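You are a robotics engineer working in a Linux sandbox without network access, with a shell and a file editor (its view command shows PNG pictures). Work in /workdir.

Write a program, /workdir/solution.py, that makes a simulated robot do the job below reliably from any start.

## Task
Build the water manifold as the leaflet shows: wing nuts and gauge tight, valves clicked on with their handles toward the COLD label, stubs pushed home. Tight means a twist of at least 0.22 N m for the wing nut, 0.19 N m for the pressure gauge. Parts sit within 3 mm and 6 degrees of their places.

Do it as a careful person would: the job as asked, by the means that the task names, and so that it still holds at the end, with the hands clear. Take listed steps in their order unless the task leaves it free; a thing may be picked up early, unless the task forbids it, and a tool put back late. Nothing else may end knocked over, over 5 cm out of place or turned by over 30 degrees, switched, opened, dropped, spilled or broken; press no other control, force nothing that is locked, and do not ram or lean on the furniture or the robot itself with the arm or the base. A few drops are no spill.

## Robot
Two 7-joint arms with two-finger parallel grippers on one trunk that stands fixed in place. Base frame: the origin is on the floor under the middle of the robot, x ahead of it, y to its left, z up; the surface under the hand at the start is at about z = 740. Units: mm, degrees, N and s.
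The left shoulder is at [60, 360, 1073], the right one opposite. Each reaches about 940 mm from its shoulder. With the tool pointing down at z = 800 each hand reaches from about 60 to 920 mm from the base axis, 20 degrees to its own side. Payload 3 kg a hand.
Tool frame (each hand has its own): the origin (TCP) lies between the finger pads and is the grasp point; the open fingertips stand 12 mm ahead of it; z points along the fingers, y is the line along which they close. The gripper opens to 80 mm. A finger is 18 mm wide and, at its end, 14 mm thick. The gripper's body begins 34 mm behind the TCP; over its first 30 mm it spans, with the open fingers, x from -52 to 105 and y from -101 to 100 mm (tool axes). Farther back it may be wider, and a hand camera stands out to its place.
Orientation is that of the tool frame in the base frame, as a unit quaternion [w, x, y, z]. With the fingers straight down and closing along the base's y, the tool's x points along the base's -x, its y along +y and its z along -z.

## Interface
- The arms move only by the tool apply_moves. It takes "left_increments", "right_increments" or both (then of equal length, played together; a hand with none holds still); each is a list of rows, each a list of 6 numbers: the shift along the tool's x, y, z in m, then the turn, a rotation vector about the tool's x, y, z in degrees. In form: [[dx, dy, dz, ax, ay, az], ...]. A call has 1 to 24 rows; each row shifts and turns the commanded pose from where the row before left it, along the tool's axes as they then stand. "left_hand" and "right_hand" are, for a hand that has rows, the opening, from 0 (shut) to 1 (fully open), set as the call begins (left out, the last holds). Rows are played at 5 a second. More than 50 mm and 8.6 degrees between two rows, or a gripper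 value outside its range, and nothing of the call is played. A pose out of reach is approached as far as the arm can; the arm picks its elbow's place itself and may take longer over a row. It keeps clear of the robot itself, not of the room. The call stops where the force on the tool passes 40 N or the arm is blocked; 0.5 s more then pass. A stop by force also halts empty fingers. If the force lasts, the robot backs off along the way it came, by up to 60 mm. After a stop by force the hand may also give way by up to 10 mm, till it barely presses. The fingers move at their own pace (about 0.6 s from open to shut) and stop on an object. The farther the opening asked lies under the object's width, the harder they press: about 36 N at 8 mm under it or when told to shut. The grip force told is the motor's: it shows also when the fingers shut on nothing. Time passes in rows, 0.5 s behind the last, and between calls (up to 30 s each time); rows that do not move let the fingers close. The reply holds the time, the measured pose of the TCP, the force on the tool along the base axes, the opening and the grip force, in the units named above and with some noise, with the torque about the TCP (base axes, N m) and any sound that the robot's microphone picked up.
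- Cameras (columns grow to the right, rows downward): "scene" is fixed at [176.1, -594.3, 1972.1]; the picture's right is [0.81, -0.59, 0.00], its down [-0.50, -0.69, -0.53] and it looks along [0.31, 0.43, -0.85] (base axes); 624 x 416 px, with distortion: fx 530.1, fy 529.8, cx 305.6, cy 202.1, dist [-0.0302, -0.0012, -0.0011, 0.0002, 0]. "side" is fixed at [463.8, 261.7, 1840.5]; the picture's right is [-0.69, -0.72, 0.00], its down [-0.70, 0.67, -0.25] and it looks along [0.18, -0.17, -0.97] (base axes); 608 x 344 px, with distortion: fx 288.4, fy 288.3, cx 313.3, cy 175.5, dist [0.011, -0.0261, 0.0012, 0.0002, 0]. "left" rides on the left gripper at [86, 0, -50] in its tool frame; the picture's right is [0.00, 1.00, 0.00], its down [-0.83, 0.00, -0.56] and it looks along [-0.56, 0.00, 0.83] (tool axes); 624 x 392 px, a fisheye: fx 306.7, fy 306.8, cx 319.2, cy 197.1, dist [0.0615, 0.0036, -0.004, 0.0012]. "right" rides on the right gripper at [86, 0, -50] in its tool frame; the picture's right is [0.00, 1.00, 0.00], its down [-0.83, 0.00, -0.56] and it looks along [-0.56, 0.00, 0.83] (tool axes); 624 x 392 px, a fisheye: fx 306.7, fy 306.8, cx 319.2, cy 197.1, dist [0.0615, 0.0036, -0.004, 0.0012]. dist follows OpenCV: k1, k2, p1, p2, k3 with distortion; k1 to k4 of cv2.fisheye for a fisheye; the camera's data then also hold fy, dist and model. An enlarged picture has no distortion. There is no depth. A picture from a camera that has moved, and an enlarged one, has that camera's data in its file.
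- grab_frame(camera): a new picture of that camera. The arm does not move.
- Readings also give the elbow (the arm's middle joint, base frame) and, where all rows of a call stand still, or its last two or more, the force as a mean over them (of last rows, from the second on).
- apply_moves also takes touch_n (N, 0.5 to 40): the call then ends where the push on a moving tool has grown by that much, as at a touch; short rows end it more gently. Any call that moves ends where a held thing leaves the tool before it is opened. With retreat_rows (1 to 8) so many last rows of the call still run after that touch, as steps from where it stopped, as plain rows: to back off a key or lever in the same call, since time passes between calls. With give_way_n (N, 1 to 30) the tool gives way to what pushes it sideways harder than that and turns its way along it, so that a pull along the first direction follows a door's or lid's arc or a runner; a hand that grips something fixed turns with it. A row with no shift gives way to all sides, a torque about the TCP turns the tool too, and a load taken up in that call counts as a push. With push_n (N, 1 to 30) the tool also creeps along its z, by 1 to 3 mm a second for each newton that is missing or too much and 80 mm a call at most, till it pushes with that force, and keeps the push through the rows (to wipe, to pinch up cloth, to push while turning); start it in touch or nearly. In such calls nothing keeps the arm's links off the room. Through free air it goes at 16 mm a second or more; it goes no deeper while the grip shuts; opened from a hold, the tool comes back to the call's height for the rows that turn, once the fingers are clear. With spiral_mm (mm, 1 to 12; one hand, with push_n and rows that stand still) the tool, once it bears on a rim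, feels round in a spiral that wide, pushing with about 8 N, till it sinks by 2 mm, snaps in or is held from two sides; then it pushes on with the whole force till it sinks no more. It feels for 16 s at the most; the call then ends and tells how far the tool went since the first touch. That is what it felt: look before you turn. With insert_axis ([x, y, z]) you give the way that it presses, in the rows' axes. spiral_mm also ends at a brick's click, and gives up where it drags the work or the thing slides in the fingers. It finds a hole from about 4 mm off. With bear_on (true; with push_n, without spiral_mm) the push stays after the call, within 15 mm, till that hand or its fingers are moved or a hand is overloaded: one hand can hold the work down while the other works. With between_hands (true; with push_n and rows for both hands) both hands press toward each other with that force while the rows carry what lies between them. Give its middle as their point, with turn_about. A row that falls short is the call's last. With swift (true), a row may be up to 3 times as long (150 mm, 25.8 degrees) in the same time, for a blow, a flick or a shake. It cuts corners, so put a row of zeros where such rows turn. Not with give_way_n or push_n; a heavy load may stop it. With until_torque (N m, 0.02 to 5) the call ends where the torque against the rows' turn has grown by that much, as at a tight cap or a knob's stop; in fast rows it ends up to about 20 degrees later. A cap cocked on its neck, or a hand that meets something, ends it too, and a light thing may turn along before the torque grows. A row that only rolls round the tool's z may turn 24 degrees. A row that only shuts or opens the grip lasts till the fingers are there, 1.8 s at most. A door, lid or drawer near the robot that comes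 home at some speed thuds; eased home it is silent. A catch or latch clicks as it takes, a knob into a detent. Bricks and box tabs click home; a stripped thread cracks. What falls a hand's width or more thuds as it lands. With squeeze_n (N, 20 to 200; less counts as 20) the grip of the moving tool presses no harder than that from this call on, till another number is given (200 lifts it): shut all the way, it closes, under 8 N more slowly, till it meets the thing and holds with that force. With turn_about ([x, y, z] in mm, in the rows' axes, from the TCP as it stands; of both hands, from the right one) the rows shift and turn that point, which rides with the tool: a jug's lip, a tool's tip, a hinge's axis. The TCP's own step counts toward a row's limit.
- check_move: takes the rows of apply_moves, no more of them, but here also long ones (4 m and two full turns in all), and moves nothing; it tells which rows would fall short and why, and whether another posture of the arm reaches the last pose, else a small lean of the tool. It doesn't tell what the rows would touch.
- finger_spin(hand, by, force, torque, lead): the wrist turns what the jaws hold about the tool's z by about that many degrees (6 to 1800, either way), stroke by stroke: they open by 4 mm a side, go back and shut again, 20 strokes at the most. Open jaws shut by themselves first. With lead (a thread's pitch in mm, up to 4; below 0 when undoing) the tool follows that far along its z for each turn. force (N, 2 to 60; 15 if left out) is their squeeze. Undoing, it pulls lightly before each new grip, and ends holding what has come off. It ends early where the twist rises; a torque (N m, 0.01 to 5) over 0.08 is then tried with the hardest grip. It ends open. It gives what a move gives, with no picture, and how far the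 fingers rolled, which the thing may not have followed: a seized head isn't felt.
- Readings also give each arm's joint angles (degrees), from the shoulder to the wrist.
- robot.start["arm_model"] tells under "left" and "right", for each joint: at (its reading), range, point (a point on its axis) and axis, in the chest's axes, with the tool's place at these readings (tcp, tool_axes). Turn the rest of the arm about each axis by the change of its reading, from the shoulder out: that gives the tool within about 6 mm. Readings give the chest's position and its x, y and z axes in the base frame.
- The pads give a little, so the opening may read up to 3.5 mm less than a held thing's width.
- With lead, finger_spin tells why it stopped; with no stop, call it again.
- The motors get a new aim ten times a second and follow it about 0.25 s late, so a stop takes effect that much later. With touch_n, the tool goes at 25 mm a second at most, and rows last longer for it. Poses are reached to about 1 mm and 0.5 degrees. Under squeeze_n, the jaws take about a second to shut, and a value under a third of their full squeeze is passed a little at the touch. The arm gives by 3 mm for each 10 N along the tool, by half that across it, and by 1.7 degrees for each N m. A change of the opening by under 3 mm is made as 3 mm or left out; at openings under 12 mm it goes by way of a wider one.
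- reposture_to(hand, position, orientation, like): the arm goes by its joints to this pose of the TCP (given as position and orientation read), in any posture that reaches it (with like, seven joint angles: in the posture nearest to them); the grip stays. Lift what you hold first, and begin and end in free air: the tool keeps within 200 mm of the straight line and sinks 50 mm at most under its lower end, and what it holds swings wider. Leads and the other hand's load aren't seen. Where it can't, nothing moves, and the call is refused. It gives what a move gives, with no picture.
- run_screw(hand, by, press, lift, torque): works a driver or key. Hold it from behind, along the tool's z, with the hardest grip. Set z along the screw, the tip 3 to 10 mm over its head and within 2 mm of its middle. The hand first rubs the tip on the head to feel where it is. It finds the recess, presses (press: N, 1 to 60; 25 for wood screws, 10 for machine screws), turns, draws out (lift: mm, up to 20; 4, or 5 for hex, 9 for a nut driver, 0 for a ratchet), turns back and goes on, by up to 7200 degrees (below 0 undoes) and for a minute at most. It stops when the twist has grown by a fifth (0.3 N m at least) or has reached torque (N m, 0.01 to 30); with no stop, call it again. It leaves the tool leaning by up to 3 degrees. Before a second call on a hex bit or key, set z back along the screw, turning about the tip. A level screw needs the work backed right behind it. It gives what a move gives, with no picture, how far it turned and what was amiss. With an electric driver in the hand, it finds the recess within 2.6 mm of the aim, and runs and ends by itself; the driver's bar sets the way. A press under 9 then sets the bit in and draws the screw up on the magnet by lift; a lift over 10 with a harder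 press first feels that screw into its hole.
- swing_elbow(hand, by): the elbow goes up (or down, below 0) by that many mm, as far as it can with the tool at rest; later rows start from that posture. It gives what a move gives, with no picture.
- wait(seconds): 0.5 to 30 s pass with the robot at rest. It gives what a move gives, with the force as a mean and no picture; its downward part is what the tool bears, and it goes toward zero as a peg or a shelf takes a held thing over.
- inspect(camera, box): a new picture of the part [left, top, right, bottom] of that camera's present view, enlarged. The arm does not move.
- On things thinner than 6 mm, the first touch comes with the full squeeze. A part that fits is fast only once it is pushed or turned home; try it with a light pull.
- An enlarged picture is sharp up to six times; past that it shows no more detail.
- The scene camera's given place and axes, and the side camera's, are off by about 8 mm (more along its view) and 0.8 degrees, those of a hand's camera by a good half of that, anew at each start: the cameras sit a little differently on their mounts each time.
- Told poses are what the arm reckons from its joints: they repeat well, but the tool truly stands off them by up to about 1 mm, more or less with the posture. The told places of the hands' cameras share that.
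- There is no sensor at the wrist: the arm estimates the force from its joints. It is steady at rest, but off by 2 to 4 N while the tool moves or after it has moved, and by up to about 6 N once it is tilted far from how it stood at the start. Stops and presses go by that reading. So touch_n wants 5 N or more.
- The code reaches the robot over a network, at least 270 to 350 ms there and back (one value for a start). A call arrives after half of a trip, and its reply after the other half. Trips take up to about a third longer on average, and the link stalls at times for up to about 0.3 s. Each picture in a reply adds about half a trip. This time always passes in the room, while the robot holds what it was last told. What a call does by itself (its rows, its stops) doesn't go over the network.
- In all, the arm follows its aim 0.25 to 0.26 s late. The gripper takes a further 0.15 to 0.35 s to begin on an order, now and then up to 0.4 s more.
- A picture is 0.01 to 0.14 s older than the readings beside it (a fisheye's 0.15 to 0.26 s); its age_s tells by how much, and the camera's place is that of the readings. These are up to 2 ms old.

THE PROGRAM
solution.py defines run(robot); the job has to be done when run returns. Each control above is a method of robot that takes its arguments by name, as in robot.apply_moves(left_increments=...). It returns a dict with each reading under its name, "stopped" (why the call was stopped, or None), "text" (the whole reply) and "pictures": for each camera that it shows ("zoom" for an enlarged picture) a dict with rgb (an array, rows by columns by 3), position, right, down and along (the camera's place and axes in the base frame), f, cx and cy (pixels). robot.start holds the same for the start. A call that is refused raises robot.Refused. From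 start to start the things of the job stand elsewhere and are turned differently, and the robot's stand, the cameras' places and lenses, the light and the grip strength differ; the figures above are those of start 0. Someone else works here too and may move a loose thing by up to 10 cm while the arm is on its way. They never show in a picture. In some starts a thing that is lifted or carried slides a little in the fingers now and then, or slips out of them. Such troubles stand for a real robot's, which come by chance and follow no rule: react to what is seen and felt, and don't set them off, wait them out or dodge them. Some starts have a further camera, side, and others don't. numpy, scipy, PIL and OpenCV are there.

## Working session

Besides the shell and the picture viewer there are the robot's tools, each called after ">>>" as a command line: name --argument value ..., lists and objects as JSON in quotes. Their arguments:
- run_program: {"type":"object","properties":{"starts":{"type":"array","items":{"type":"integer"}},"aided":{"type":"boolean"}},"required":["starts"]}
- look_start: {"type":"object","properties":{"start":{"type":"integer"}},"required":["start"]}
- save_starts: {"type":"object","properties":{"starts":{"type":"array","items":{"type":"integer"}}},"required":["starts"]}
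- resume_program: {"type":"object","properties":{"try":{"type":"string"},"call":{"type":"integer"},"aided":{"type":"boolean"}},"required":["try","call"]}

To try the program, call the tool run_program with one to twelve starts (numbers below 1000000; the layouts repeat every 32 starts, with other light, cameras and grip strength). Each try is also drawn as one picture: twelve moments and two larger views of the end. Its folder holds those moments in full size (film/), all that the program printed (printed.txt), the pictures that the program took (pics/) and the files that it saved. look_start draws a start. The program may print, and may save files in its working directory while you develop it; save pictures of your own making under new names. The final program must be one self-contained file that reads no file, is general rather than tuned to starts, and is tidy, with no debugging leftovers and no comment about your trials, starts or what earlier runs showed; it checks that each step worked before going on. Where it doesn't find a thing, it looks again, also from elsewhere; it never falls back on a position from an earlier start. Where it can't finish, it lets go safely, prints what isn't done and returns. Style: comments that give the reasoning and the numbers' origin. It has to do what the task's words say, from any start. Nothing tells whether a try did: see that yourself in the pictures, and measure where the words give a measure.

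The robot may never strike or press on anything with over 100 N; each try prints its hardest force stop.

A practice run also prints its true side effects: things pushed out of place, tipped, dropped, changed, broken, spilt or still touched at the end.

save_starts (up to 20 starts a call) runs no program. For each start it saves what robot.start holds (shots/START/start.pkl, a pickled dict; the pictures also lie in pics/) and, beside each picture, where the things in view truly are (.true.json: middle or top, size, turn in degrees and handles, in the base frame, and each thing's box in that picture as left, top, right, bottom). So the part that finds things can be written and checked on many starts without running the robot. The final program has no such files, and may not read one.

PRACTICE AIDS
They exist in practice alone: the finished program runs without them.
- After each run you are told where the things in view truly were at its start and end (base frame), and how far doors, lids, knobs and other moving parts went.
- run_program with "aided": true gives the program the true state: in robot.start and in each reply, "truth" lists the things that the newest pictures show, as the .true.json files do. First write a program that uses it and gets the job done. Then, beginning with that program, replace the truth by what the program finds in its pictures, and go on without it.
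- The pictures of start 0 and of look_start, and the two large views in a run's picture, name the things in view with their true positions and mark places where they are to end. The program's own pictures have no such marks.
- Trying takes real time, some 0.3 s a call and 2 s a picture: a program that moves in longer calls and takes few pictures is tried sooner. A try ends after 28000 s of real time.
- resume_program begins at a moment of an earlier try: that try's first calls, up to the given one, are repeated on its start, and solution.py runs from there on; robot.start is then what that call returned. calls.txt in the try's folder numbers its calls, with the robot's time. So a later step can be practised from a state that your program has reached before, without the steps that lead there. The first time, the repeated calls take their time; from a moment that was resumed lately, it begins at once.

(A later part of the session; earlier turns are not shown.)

>>> run_program --starts '[160,165,172,173,176,177,179,181]'

```text
start 160: the program ran to its end; ended at 1468 s after 624 calls; force stops 0; side effects: none; picture: runs/037_start160/film.png
truly, at the start (base frame, mm): manifold backboard middle [674.0, 66.0, 775.0], turned -88.0 degrees; cold manifold middle [543.0, 60.0, 761.0], turned -89.0 degrees; pipe stub middle [791.0, -182.0, 793.0], turned -60.0 degrees; pipe stub middle [837.0, -261.0, 793.0], turned -60.0 degrees; pipe stub middle [860.0, -301.0, 793.0], turned -60.0 degrees; hot manifold middle [826.0, 18.0, 761.0], turned -90.0 degrees; pipe stub middle [814.0, -222.0, 793.0], turned -60.0 degrees; pipe stub middle [883.0, -341.0, 793.0], turned -60.0 degrees; clamp strap middle [710.0, -346.0, 748.0], turned -15.0 degrees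; clamp strap middle [621.0, -190.0, 748.0], turned 159.0 degrees; shutoff valve middle [516.0, 479.0, 756.0], turned 155.0 degrees; shutoff valve middle [595.0, 335.0, 760.0], turned -38.0 degrees; shutoff valve middle [587.0, 397.0, 761.0], turned -108.0 degrees; shutoff valve middle [819.0, 250.0, 751.0], turned -90.0 degrees; shutoff valve middle [516.0, 390.0, 751.0], turned 115.0 degrees; wing nut middle [516.0, -286.0, 749.0], turned -37.0 degrees
truly, at the end (base frame, mm): manifold backboard middle [674.0, 65.0, 775.0], turned -88.0 degrees; cold manifold middle [633.0, 51.0, 785.0], turned -88.0 degrees; pipe stub middle [630.0, 138.0, 873.0], turned -34.0 degrees; pipe stub middle [633.0, 88.0, 873.0], turned -13.0 degrees; pipe stub middle [633.0, 38.0, 873.0], turned -18.0 degrees; hot manifold middle [717.0, 55.0, 785.0], turned -88.0 degrees; pipe stub middle [715.0, 116.0, 873.0], turned -80.0 degrees; pipe stub middle [718.0, 17.0, 873.0], turned -33.0 degrees; clamp strap middle [680.0, -57.0, 789.0], turned 92.0 degrees; clamp strap middle [670.0, 187.0, 789.0], turned -88.0 degrees; shutoff valve middle [628.0, 38.0, 820.0], turned -87.0 degrees; shutoff valve middle [624.0, 138.0, 820.0], turned -88.0 degrees; shutoff valve middle [626.0, 88.0, 820.0], turned -88.0 degrees; shutoff valve middle [709.0, 116.0, 820.0], turned -86.0 degrees; shutoff valve middle [713.0, 17.0, 820.0], turned -93.0 degrees; wing nut middle [669.0, 187.0, 808.0], turned -51.0 degrees
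end t 1468 calls 624 setbacks 0 done 17/17

start 165: the program ran to its end; ended at 1688 s after 709 calls; force stops 0; side effects: none; picture: runs/037_start165/film.png
truly, at the start (base frame, mm): manifold backboard middle [616.0, -44.0, 775.0], turned -90.0 degrees; cold manifold middle [751.0, -59.0, 761.0], turned -90.0 degrees; pipe stub middle [709.0, -260.0, 793.0], turned -92.0 degrees; pipe stub middle [705.0, -352.0, 793.0], turned -92.0 degrees; pipe stub middle [703.0, -398.0, 793.0], turned -92.0 degrees; hot manifold middle [799.0, 101.0, 761.0], turned -89.0 degrees; pipe stub middle [707.0, -306.0, 793.0], turned -92.0 degrees; pipe stub middle [701.0, -444.0, 793.0], turned -92.0 degrees; clamp strap middle [852.0, -475.0, 748.0], turned -23.0 degrees; clamp strap middle [501.0, -270.0, 748.0], turned 63.0 degrees; shutoff valve middle [651.0, 357.0, 751.0], turned -135.0 degrees; shutoff valve middle [445.0, -11.0, 751.0], turned 113.0 degrees; shutoff valve middle [551.0, 441.0, 751.0], turned 2.0 degrees; shutoff valve middle [472.0, 276.0, 751.0], turned 94.0 degrees; shutoff valve middle [458.0, 43.0, 751.0], turned 93.0 degrees; wing nut middle [591.0, -508.0, 749.0], turned -175.0 degrees
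truly, at the end (base frame, mm): manifold backboard middle [616.0, -43.0, 775.0], turned -90.0 degrees; cold manifold middle [574.0, -55.0, 785.0], turned -90.0 degrees; pipe stub middle [574.0, 32.0, 873.0], turned -71.0 degrees; pipe stub middle [575.0, -18.0, 873.0], turned -72.0 degrees; pipe stub middle [574.0, -68.0, 873.0], turned -65.0 degrees; hot manifold middle [657.0, -55.0, 785.0], turned -90.0 degrees; pipe stub middle [658.0, 7.0, 873.0], turned -68.0 degrees; pipe stub middle [657.0, -93.0, 873.0], turned -63.0 degrees; clamp strap middle [615.0, -165.0, 789.0], turned 90.0 degrees; clamp strap middle [617.0, 78.0, 789.0], turned 89.0 degrees; shutoff valve middle [568.0, -68.0, 820.0], turned -91.0 degrees; shutoff valve middle [569.0, -18.0, 820.0], turned -91.0 degrees; shutoff valve middle [569.0, 32.0, 820.0], turned -90.0 degrees; shutoff valve middle [652.0, 7.0, 820.0], turned -91.0 degrees; shutoff valve middle [651.0, -93.0, 820.0], turned -90.0 degrees; wing nut middle [615.0, -165.0, 808.0], turned 139.0 degrees
at call 34 t 99 Setback: the board is not where it was
at call 468 t 1115 Setback: the right hand was stopped on its way
end t 1688 calls 709 setbacks 2 done 17/17

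start 172: the program ran to its end; ended at 1438 s after 607 calls; force stops 0; side effects: none; picture: runs/037_start172/film.png
truly, at the start (base frame, mm): manifold backboard middle [661.0, 11.0, 775.0], turned -93.0 degrees; cold manifold middle [789.0, 5.0, 761.0], turned -91.0 degrees; pipe stub middle [812.0, -242.0, 793.0], turned -86.0 degrees; pipe stub middle [818.0, -334.0, 793.0], turned -86.0 degrees; pipe stub middle [821.0, -380.0, 793.0], turned -86.0 degrees; hot manifold middle [851.0, 10.0, 761.0], turned -92.0 degrees; pipe stub middle [815.0, -288.0, 793.0], turned -86.0 degrees; pipe stub middle [824.0, -426.0, 793.0], turned -86.0 degrees; clamp strap middle [632.0, -251.0, 748.0], turned -95.0 degrees; clamp strap middle [687.0, -509.0, 748.0], turned 109.0 degrees; shutoff valve middle [819.0, 276.0, 751.0], turned 163.0 degrees; shutoff valve middle [482.0, 161.0, 751.0], turned -166.0 degrees; shutoff valve middle [583.0, 480.0, 751.0], turned 163.0 degrees; shutoff valve middle [590.0, 281.0, 761.0], turned 95.0 degrees; shutoff valve middle [519.0, 71.0, 751.0], turned 69.0 degrees; wing nut middle [548.0, -330.0, 749.0], turned 97.0 degrees
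truly, at the end (base frame, mm): manifold backboard middle [662.0, 10.0, 775.0], turned -93.0 degrees; cold manifold middle [620.0, 0.0, 785.0], turned -93.0 degrees; pipe stub middle [625.0, 88.0, 873.0], turned -28.0 degrees; pipe stub middle [622.0, 38.0, 873.0], turned -60.0 degrees; pipe stub middle [620.0, -12.0, 873.0], turned -83.0 degrees; hot manifold middle [704.0, -3.0, 785.0], turned -93.0 degrees; pipe stub middle [707.0, 58.0, 873.0], turned -60.0 degrees; pipe stub middle [702.0, -40.0, 873.0], turned -59.0 degrees; clamp strap middle [669.0, 132.0, 789.0], turned 87.0 degrees; clamp strap middle [656.0, -111.0, 789.0], turned 87.0 degrees; shutoff valve middle [614.0, -12.0, 820.0], turned -93.0 degrees; shutoff valve middle [619.0, 88.0, 820.0], turned -93.0 degrees; shutoff valve middle [616.0, 38.0, 820.0], turned -90.0 degrees; shutoff valve middle [701.0, 59.0, 820.0], turned -93.0 degrees; shutoff valve middle [696.0, -41.0, 820.0], turned -92.0 degrees; wing nut middle [655.0, -112.0, 808.0], turned 136.0 degrees
at call 43 t 116 Setback: the right hand was stopped on its way
end t 1438 calls 607 setbacks 1 done 17/17

start 173: the program ran to its end; ended at 1671 s after 725 calls; force stops 0; side effects: none; picture: runs/037_start173/film.png
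truly, at the start (base frame, mm): manifold backboard middle [488.0, -7.0, 775.0], turned -175.0 degrees; cold manifold middle [740.0, 0.0, 761.0], turned -103.0 degrees; pipe stub middle [650.0, -191.0, 793.0], turned -82.0 degrees; pipe stub middle [663.0, -282.0, 793.0], turned -82.0 degrees; pipe stub middle [669.0, -328.0, 793.0], turned -82.0 degrees; hot manifold middle [833.0, -41.0, 761.0], turned 92.0 degrees; pipe stub middle [656.0, -236.0, 793.0], turned -82.0 degrees; pipe stub middle [676.0, -373.0, 793.0], turned -82.0 degrees; clamp strap middle [484.0, -292.0, 748.0], turned -14.0 degrees; clamp strap middle [839.0, -366.0, 748.0], turned 50.0 degrees; shutoff valve middle [486.0, 291.0, 751.0], turned -10.0 degrees; shutoff valve middle [562.0, 374.0, 761.0], turned 47.0 degrees; shutoff valve middle [641.0, 184.0, 751.0], turned 113.0 degrees; shutoff valve middle [665.0, 407.0, 751.0], turned -140.0 degrees; shutoff valve middle [458.0, 368.0, 751.0], turned -73.0 degrees; wing nut middle [570.0, -327.0, 749.0], turned 73.0 degrees
truly, at the end (base frame, mm): manifold backboard middle [488.0, -6.0, 775.0], turned -175.0 degrees; cold manifold middle [472.0, 34.0, 785.0], turned -175.0 degrees; pipe stub middle [558.0, 42.0, 873.0], turned -53.0 degrees; pipe stub middle [508.0, 37.0, 873.0], turned -25.0 degrees; pipe stub middle [459.0, 33.0, 873.0], turned -53.0 degrees; hot manifold middle [479.0, -49.0, 785.0], turned -175.0 degrees; pipe stub middle [542.0, -44.0, 873.0], turned -53.0 degrees; pipe stub middle [442.0, -52.0, 873.0], turned -47.0 degrees; clamp strap middle [609.0, 5.0, 789.0], turned 5.0 degrees; clamp strap middle [367.0, -16.0, 789.0], turned 5.0 degrees; shutoff valve middle [558.0, 47.0, 820.0], turned -174.0 degrees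; shutoff valve middle [508.0, 43.0, 820.0], turned -175.0 degrees; shutoff valve middle [458.0, 39.0, 820.0], turned -176.0 degrees; shutoff valve middle [441.0, -46.0, 820.0], turned -175.0 degrees; shutoff valve middle [541.0, -38.0, 820.0], turned -175.0 degrees; wing nut middle [366.0, -17.0, 808.0], turned 171.0 degrees
at call 60 t 161 Setback: the right hand was stopped on its way
at call 353 t 804 Setback: the left hand was stopped on its way
at call 451 t 1039 Setback: the right hand was stopped on its way
at call 526 t 1229 Setback: the left hand was stopped on its way
end t 1670 calls 725 setbacks 4 done 17/17

start 176: the program ran to its end; ended at 1450 s after 623 calls; force stops 2, the hardest at 40 N; side effects: none; picture: runs/037_start176/film.png
truly, at the start (base frame, mm): manifold backboard middle [597.0, -22.0, 775.0], turned -92.0 degrees; cold manifold middle [740.0, -28.0, 761.0], turned -87.0 degrees; pipe stub middle [594.0, -272.0, 793.0], turned -92.0 degrees; pipe stub middle [591.0, -364.0, 793.0], turned -92.0 degrees; pipe stub middle [589.0, -410.0, 793.0], turned -92.0 degrees; hot manifold middle [815.0, -48.0, 761.0], turned -93.0 degrees; pipe stub middle [592.0, -318.0, 793.0], turned -92.0 degrees; pipe stub middle [587.0, -456.0, 793.0], turned -92.0 degrees; clamp strap middle [815.0, -360.0, 748.0], turned 48.0 degrees; clamp strap middle [461.0, -387.0, 748.0], turned 67.0 degrees; shutoff valve middle [666.0, 177.0, 751.0], turned -52.0 degrees; shutoff valve middle [449.0, 350.0, 751.0], turned 16.0 degrees; shutoff valve middle [758.0, 346.0, 751.0], turned -13.0 degrees; shutoff valve middle [778.0, 212.0, 751.0], turned 133.0 degrees; shutoff valve middle [449.0, 161.0, 751.0], turned -109.0 degrees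; wing nut middle [400.0, -100.0, 749.0], turned 4.0 degrees
truly, at the end (base frame, mm): manifold backboard middle [597.0, -22.0, 775.0], turned -92.0 degrees; cold manifold middle [554.0, -32.0, 785.0], turned -92.0 degrees; pipe stub middle [556.0, 54.0, 873.0], turned -55.0 degrees; pipe stub middle [555.0, 5.0, 873.0], turned -56.0 degrees; pipe stub middle [554.0, -45.0, 873.0], turned -52.0 degrees; hot manifold middle [638.0, -35.0, 785.0], turned -92.0 degrees; pipe stub middle [641.0, 27.0, 873.0], turned -66.0 degrees; pipe stub middle [637.0, -73.0, 873.0], turned -57.0 degrees; clamp strap middle [593.0, -143.0, 789.0], turned 89.0 degrees; clamp strap middle [601.0, 100.0, 789.0], turned 88.0 degrees; shutoff valve middle [548.0, -45.0, 820.0], turned -93.0 degrees; shutoff valve middle [551.0, 55.0, 820.0], turned -92.0 degrees; shutoff valve middle [549.0, 5.0, 820.0], turned -91.0 degrees; shutoff valve middle [631.0, -73.0, 820.0], turned -90.0 degrees; shutoff valve middle [634.0, 27.0, 820.0], turned -91.0 degrees; wing nut middle [600.0, 100.0, 808.0], turned -58.0 degrees
at call 84 t 208 Setback: the fingers did not get the wing nut
end t 1450 calls 623 setbacks 1 done 17/17

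start 177: the program ran to its end; ended at 1443 s after 597 calls; force stops 0; side effects: none; picture: runs/037_start177/film.png
truly, at the start (base frame, mm): manifold backboard middle [536.0, 4.0, 775.0], turned 93.0 degrees; cold manifold middle [702.0, -24.0, 761.0], turned -81.0 degrees; pipe stub middle [678.0, -220.0, 793.0], turned -106.0 degrees; pipe stub middle [653.0, -309.0, 793.0], turned -106.0 degrees; pipe stub middle [640.0, -353.0, 793.0], turned -106.0 degrees; hot manifold middle [780.0, 16.0, 761.0], turned -91.0 degrees; pipe stub middle [665.0, -264.0, 793.0], turned -106.0 degrees; pipe stub middle [628.0, -397.0, 793.0], turned -106.0 degrees; clamp strap middle [456.0, -347.0, 748.0], turned -23.0 degrees; clamp strap middle [678.0, -521.0, 748.0], turned -80.0 degrees; shutoff valve middle [442.0, 361.0, 751.0], turned 115.0 degrees; shutoff valve middle [482.0, 276.0, 751.0], turned 75.0 degrees; shutoff valve middle [667.0, 363.0, 751.0], turned 26.0 degrees; shutoff valve middle [572.0, 473.0, 751.0], turned -8.0 degrees; shutoff valve middle [720.0, 393.0, 751.0], turned 51.0 degrees; wing nut middle [783.0, -176.0, 749.0], turned -151.0 degrees
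truly, at the end (base frame, mm): manifold backboard middle [535.0, 7.0, 775.0], turned 94.0 degrees; cold manifold middle [576.0, 22.0, 785.0], turned 94.0 degrees; pipe stub middle [581.0, -65.0, 873.0], turned -81.0 degrees; pipe stub middle [578.0, -16.0, 873.0], turned -68.0 degrees; pipe stub middle [576.0, 35.0, 873.0], turned -77.0 degrees; hot manifold middle [492.0, 17.0, 785.0], turned 94.0 degrees; pipe stub middle [495.0, -46.0, 873.0], turned -86.0 degrees; pipe stub middle [489.0, 54.0, 873.0], turned -60.0 degrees; clamp strap middle [542.0, -114.0, 789.0], turned -86.0 degrees; clamp strap middle [527.0, 129.0, 789.0], turned -87.0 degrees; shutoff valve middle [584.0, -15.0, 820.0], turned 93.0 degrees; shutoff valve middle [581.0, 35.0, 820.0], turned 93.0 degrees; shutoff valve middle [587.0, -65.0, 820.0], turned 90.0 degrees; shutoff valve middle [495.0, 55.0, 820.0], turned 94.0 degrees; shutoff valve middle [501.0, -45.0, 820.0], turned 93.0 degrees; wing nut middle [542.0, -115.0, 808.0], turned -113.0 degrees
end t 1443 calls 597 setbacks 0 done 17/17

start 179: the program ran to its end; ended at 1868 s after 771 calls; force stops 1, the hardest at 40 N; side effects: none; picture: runs/037_start179/film.png
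truly, at the start (base frame, mm): manifold backboard middle [658.0, -3.0, 775.0], turned -87.0 degrees; cold manifold middle [785.0, 18.0, 761.0], turned -90.0 degrees; pipe stub middle [693.0, -267.0, 793.0], turned -77.0 degrees; pipe stub middle [714.0, -357.0, 793.0], turned -77.0 degrees; pipe stub middle [724.0, -401.0, 793.0], turned -77.0 degrees; hot manifold middle [864.0, -35.0, 761.0], turned -97.0 degrees; pipe stub middle [703.0, -312.0, 793.0], turned -77.0 degrees; pipe stub middle [735.0, -446.0, 793.0], turned -77.0 degrees; clamp strap middle [489.0, -162.0, 748.0], turned 179.0 degrees; clamp strap middle [930.0, -372.0, 748.0], turned -104.0 degrees; shutoff valve middle [839.0, 222.0, 751.0], turned -36.0 degrees; shutoff valve middle [484.0, 167.0, 751.0], turned -131.0 degrees; shutoff valve middle [681.0, 395.0, 757.0], turned 23.0 degrees; shutoff valve middle [494.0, 267.0, 751.0], turned -7.0 degrees; shutoff valve middle [597.0, 381.0, 763.0], turned -107.0 degrees; wing nut middle [549.0, -324.0, 749.0], turned 13.0 degrees
truly, at the end (base frame, mm): manifold backboard middle [658.0, -5.0, 775.0], turned -86.0 degrees; cold manifold middle [617.0, -19.0, 785.0], turned -86.0 degrees; pipe stub middle [612.0, 68.0, 873.0], turned -43.0 degrees; pipe stub middle [615.0, 18.0, 873.0], turned -74.0 degrees; pipe stub middle [618.0, -32.0, 873.0], turned -38.0 degrees; hot manifold middle [701.0, -14.0, 785.0], turned -86.0 degrees; pipe stub middle [697.0, 48.0, 873.0], turned -45.0 degrees; pipe stub middle [703.0, -52.0, 873.0], turned -43.0 degrees; clamp strap middle [651.0, 118.0, 789.0], turned -86.0 degrees; clamp strap middle [666.0, -126.0, 789.0], turned -87.0 degrees; shutoff valve middle [609.0, 18.0, 820.0], turned -89.0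 degrees; shutoff valve middle [606.0, 68.0, 820.0], turned -86.0 degrees; shutoff valve middle [612.0, -32.0, 820.0], turned -87.0 degrees; shutoff valve middle [691.0, 48.0, 820.0], turned -86.0 degrees; shutoff valve middle [697.0, -52.0, 820.0], turned -88.0 degrees; wing nut middle [651.0, 117.0, 808.0], turned -18.0 degrees
at call 33 t 96 Setback: the hot manifold met something over its seat
at call 121 t 319 Setback: the right hand was stopped on its way
at call 508 t 1209 Setback: the right hand was stopped on its way
at call 680 t 1644 Setback: the cold stub 2 does not go in
end t 1868 calls 771 setbacks 4 done 17/17

start 181: the program ran to its end; ended at 1732 s after 722 calls; force stops 1, the hardest at 40 N; side effects: none; picture: runs/037_start181/film.png
truly, at the start (base frame, mm): manifold backboard middle [541.0, -72.0, 775.0], turned 4.0 degrees; cold manifold middle [791.0, -70.0, 761.0], turned -82.0 degrees; pipe stub middle [797.0, -340.0, 793.0], turned -94.0 degrees; pipe stub middle [791.0, -432.0, 793.0], turned -94.0 degrees; pipe stub middle [788.0, -477.0, 793.0], turned -94.0 degrees; hot manifold middle [889.0, -37.0, 761.0], turned -85.0 degrees; pipe stub middle [794.0, -386.0, 793.0], turned -94.0 degrees; pipe stub middle [784.0, -523.0, 793.0], turned -94.0 degrees; clamp strap middle [619.0, -250.0, 748.0], turned 22.0 degrees; clamp strap middle [457.0, -301.0, 748.0], turned 143.0 degrees; shutoff valve middle [622.0, 180.0, 756.0], turned 127.0 degrees; shutoff valve middle [798.0, 264.0, 751.0], turned -24.0 degrees; shutoff valve middle [742.0, 356.0, 757.0], turned 49.0 degrees; shutoff valve middle [690.0, 265.0, 761.0], turned -161.0 degrees; shutoff valve middle [548.0, 56.0, 751.0], turned -31.0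 degrees; wing nut middle [904.0, -258.0, 749.0], turned -125.0 degrees
truly, at the end (base frame, mm): manifold backboard middle [540.0, -71.0, 775.0], turned 4.0 degrees; cold manifold middle [555.0, -112.0, 785.0], turned 4.0 degrees; pipe stub middle [797.0, -340.0, 793.0], turned -94.0 degrees; pipe stub middle [791.0, -432.0, 793.0], turned -94.0 degrees; pipe stub middle [788.0, -477.0, 793.0], turned -94.0 degrees; hot manifold middle [550.0, -28.0, 785.0], turned 4.0 degrees; pipe stub middle [794.0, -386.0, 793.0], turned -94.0 degrees; pipe stub middle [784.0, -523.0, 793.0], turned -94.0 degrees; clamp strap middle [419.0, -78.0, 789.0], turned 4.0 degrees; clamp strap middle [662.0, -63.0, 789.0], turned 3.0 degrees; shutoff valve middle [469.0, -123.0, 820.0], turned 4.0 degrees; shutoff valve middle [519.0, -120.0, 820.0], turned 4.0 degrees; shutoff valve middle [569.0, -116.0, 820.0], turned 4.0 degrees; shutoff valve middle [601.0, 76.0, 751.0], turned 87.0 degrees; shutoff valve middle [462.0, 109.0, 768.0], turned 22.0 degrees; wing nut middle [662.0, -63.0, 808.0], turned 145.0 degrees
at call 44 t 131 Setback: the hot manifold is not seen in the fingers
at call 97 t 266 Setback: the right hand was stopped on its way
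at call 166 t 433 Setback: the fingers did not get the wing nut
at call 506 t 1194 Setback: the left hand was stopped on its way
at call 554 t 1318 Setback: the right hand was stopped on its way
at call 600 t 1429 Setback: the left hand was stopped on its way
at call 722 t 1732 ABORT the right hand was stopped on its way
end t 1732 calls 722 setbacks 7 done 10/17
```

```bash
cd /workdir; cat tools/lg.sh; for r in runs/037*; do echo "== $r"; grep -n -B3 "SETBACK" $r/log.txt | grep -E "^[0-9]+-#|SETBACK" | cut -c1-330 | awk '{a[NR]=$0} END{for(i=1;i<=NR;i++) if(a[i]~/SETBACK/){print a[i-1]; print a[i]}}'; done
```

```text
#!/bin/bash
# lg.sh RUN FROM TO : condensed log
awk -v a=$2 -v b=$3 '/^#/{n=substr($1,2)+0} n>=a&&n<=b' /workdir/runs/$1/log.txt | sed -E "s/(left|right) joints allow a turn about the tool's z of: \[[^]]*\]//; s/stopped in row ([0-9]+) \((left|right) hand\): the /STOP\1 /; s/; the commanded pose.*//; s/ on the tool changed by as much as was asked| grew by the amount asked//; s/cpu 0\.[0-9] //; s/ e 0.00//; s/[{}']//g; s/ +/ /g; s/-0\. /0 /g; s/\. / /g" | grep -v "^== \(advance\|line_up\|see_load\|see_seated\)\| pic " | ( [ -z "$Q" ] && sed -E 's/ q \[[^]]*\]//' || cat ) | cut -c1-200
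== runs/037_start160
== runs/037_start165

85:!! SETBACK the board is not where it was
940-#468 cpu 0.0 t 1115.1 r n11 d300 a33  p [481.5 -52.  870.2] F [-0.6 -0.8  0.3] Mz -0.09 o 0.0 q [32, 16, 5, 129, -3, 40, -6] right joints allow a turn about the tool's z of: [130.0, -240.0] stopped in row 7 (right hand): the held thing left the tool; the commanded pose is now the measured one
941:!! SETBACK the right hand was stopped on its way
== runs/037_start172
106-#43 cpu 0.0 t 116.0 r n9 d248 a1  p [768.   -8.2 859.9] F [ 1.5 -0.5  0.1] Mz 0.13 o 0.0 q [24, 52, 5, 74, -16, 42, -141] right joints allow a turn about the tool's z of: [290.0, -80.0] stopped in row 4 (right hand): the held thing left the tool; the commanded pose is now the measured one
107:!! SETBACK the right hand was stopped on its way
== runs/037_start173
149-#60 cpu 0.1 t 160.8 r n13 d399 a19  p [ 503.  -245.4  832.3] F [ 1.2 -2.7 -2.4] Mz -0.13 o 0.0 q [0, 14, 14, 141, -24, 32, -44] right joints allow a turn about the tool's z of: [170.0, -190.0] stopped in row 5 (right hand): the held thing left the tool; the commanded pose is now the measured one
150:!! SETBACK the right hand was stopped on its way
669-#353 cpu 0.0 t 804.5 l n21 d179 a136  p [667.1 188.  833.3] F [-0.4 -0.5  0.4] Mz -0.19 o 0.0 q [6, 61, 1, 60, 27, 102, 26] left joints allow a turn about the tool's z of: [260.0, -100.0] stopped in row 4 (left hand): the held thing left the tool; the commanded pose is now the measured one
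670:!! SETBACK the left hand was stopped on its way
919-#451 cpu 0.0 t 1038.7 r n18 d207 a110  p [437.6 315.5 853.9] F [0.3 0.8 0.8] Mz -0.18 o 0.0 q [29, 56, 40, 86, -62, 32, -80] right joints allow a turn about the tool's z of: [260.0, -130.0] stopped in row 9 (right hand): the held thing left the tool; the commanded pose is now the measured one
920:!! SETBACK the right hand was stopped on its way
1100-#526 cpu 0.0 t 1229.2 l n24 d155 a169  p [735.4 128.1 831.1] F [ 1.8 -2.3  0.8] Mz -0.16 o 0.0 q [13, 52, -6, 81, 64, 69, 51] left joints allow a turn about the tool's z of: [310.0, -70.0] stopped in row 3 (left hand): the held thing left the tool; the commanded pose is now the measured one
1101:!! SETBACK the left hand was stopped on its way
== runs/037_start176
222-#84 cpu 0.0 t 208.2 l n1 d0 a0 {'hand': 0.0} p [ 399.9 -107.8  757.6] F [0.1 0.2 0.3] Mz 0.22 o 0.0 q [49, 59, 16, 76, -30, 92, -12] left joints allow a turn about the tool's z of: [210.0, -170.0]
223:!! SETBACK the fingers did not get the wing nut
== runs/037_start177
== runs/037_start179
78-#33 cpu 0.4 t 96.1 r n4 d53 a1 {'touch_n': 8} p [703.6 -50.9 829.5] F [-1.1  1.  -1.7] Mz 0.03 o 0.0 q [32, 42, -9, 105, -34, 7, -123] right joints allow a turn about the tool's z of: [310.0, -100.0] stopped in row 4 (right hand): the held thing left the tool; the commanded pose is now the measured one
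79:!! SETBACK the hot manifold met something over its seat
291-#121 cpu 0.1 t 318.6 r n24 d496 a159  p [ 555.6 -314.8  833.3] F [-1.5 -1.5  1.2] Mz -0.04 o 0.0 q [-15, 26, 9, 125, 46, 58, 28] right joints allow a turn about the tool's z of: [90.0, -300.0] stopped in row 4 (right hand): the held thing left the tool; the commanded pose is now the measured one
292:!! SETBACK the right hand was stopped on its way
1050-#508 cpu 0.0 t 1209.1 r n20 d419 a128  p [488.9 133.4 870.7] F [-1.   0.7 -1.2] Mz 0.20 o 0.0 q [48, 38, 1, 92, -1, 61, 5] right joints allow a turn about the tool's z of: [140.0, -240.0] stopped in row 9 (right hand): the held thing left the tool; the commanded pose is now the measured one
1051:!! SETBACK the right hand was stopped on its way
1485-#680 cpu 0.0 t 1644.5 r n1 d2 a0  p [613.7  15.8 935.7] F [2.6 2.  4.8] Mz 0.09 o 15.1 q [38, 29, -4, 99, 3, 52, 60] right joints allow a turn about the tool's z of: [80.0, -300.0]
1486:!! SETBACK the cold stub 2 does not go in
== runs/037_start181

114:!! SETBACK the hot manifold is not seen in the fingers
229-#97 cpu 0.0 t 265.8 r n10 d302 a41  p [ 450.5 -260.9  830.8] F [-1.7 -1.   0.6] Mz 0.21 o 0.0 q [17, 8, -2, 150, -14, 29, -32] right joints allow a turn about the tool's z of: [150.0, -180.0] stopped in row 5 (right hand): the held thing left the tool; the commanded pose is now the measured one
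230:!! SETBACK the right hand was stopped on its way
407-#166 cpu 0.0 t 433.3 r n1 d0 a0 {'hand': 0.0} p [ 654.5 -433.4  754.4] F [-2.2  2.3  0.9] Mz 0.13 o 0.0 q [-4, 39, -3, 114, 4, 27, -143] right joints allow a turn about the tool's z of: [300.0, -100.0]
408:!! SETBACK the fingers did not get the wing nut
1000-#506 cpu 0.0 t 1193.5 l n15 d291 a85  p [532.9  84.1 863.7] F [ 0.   0.3 -1.7] Mz -0.02 o 0.0 q [60, 26, -33, 119, 28, 52, 24] left joints allow a turn about the tool's z of: [250.0, -110.0] stopped in row 8 (left hand): the held thing left the tool; the commanded pose is now the measured one
1001:!! SETBACK the left hand was stopped on its way
1105-#554 cpu 0.0 t 1318.5 r n13 d392 a58  p [551.8 159.4 867.3] F [-3.   2.1 -1. ] Mz 0.22 o 0.0 q [35, 45, 16, 83, -20, 56, -59] right joints allow a turn about the tool's z of: [210.0, -160.0] stopped in row 4 (right hand): the held thing left the tool; the commanded pose is now the measured one
1106:!! SETBACK the right hand was stopped on its way
1208-#600 cpu 0.0 t 1428.7 l n13 d391 a59  p [552.8 175.2 867. ] F [ 0.5  0.5 -0.1] Mz 0.07 o 0.0 q [-5, 18, 25, 129, -8, 38, -138] left joints allow a turn about the tool's z of: [100.0, -270.0] stopped in row 4 (left hand): the held thing left the tool; the commanded pose is now the measured one
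1209:!! SETBACK the left hand was stopped on its way
1532-#722 cpu 0.0 t 1731.9 r n9 d220 a38  p [465.9 104.8 863.2] F [-0.6  1.3  2.3] Mz 0.21 o 0.0 q [33, 29, 17, 113, -12, 40, -44] right joints allow a turn about the tool's z of: [200.0, -190.0] stopped in row 4 (right hand): the held thing left the tool; the commanded pose is now the measured one
1533:!! SETBACK the right hand was stopped on its way
```

```bash
cd /workdir && grep -n -B12 -A3 "FELL" /tmp/fb.txt | head -60 | cut -c1-200; grep -h -n "40 N\|passed\|overload" runs/037_start176/log.txt runs/037_start179/log.txt runs/037_start181/log.txt | cut -c1-400
```

```text
1008:#481 cpu 0.0 t 1136.3 r n11 d21 a0 {'touch_n': 26} p [556.  -43.4 846.1] F [-1.4  0.6  0.4] Mz 0.26 o 22.5 q [26, 25, 6, 123, -2, 27, -10] right joints allow a turn about the tool's z of: [170.0, -230.0] heard: snap stopped in row 10 (right hand): the force on the tool passed its limit at 40 N (the readings are from after the stop); the commanded pose is now the measured one
1134:#527 cpu 0.0 t 1247.0 l n11 d21 a0 {'touch_n': 26} p [637.8 -72.8 836.6] F [-4.6  3.8  0.7] Mz 0.16 o 23.6 q [47, 48, -14, 83, 13, 51, 58] left joints allow a turn about the tool's z of: [300.0, -70.0] heard: snap stopped in row 11 (left hand): the force on the tool passed its limit at 40 N (the readings are from after the stop); the commanded pose is now the measured one
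1206:#574 cpu 0.0 t 1372.8 l n11 d21 a0 {'touch_n': 26} p [620.8 -34.9 846.3] F [-4.2  2.6  3.4] Mz 0.26 o 22.6 q [36, 49, -1, 76, 0, 70, -7] left joints allow a turn about the tool's z of: [220.0, -140.0] heard: snap stopped in row 11 (left hand): the force on the tool passed its limit at 40 N (the readings are from after the stop); the commanded pose is now the measured one
949:#488 cpu 0.0 t 1147.1 r n11 d21 a0 {'touch_n': 26} p [ 469.1 -116.2  838.7] F [-0.5  0.4 -0.1] Mz 0.24 o 23.5 q [32, 14, -1, 142, 1, 24, -35] right joints allow a turn about the tool's z of: [190.0, -220.0] heard: snap stopped in row 10 (right hand): the force on the tool passed its limit at 40 N (the readings are from after the stop); the commanded pose is now the measured one
```

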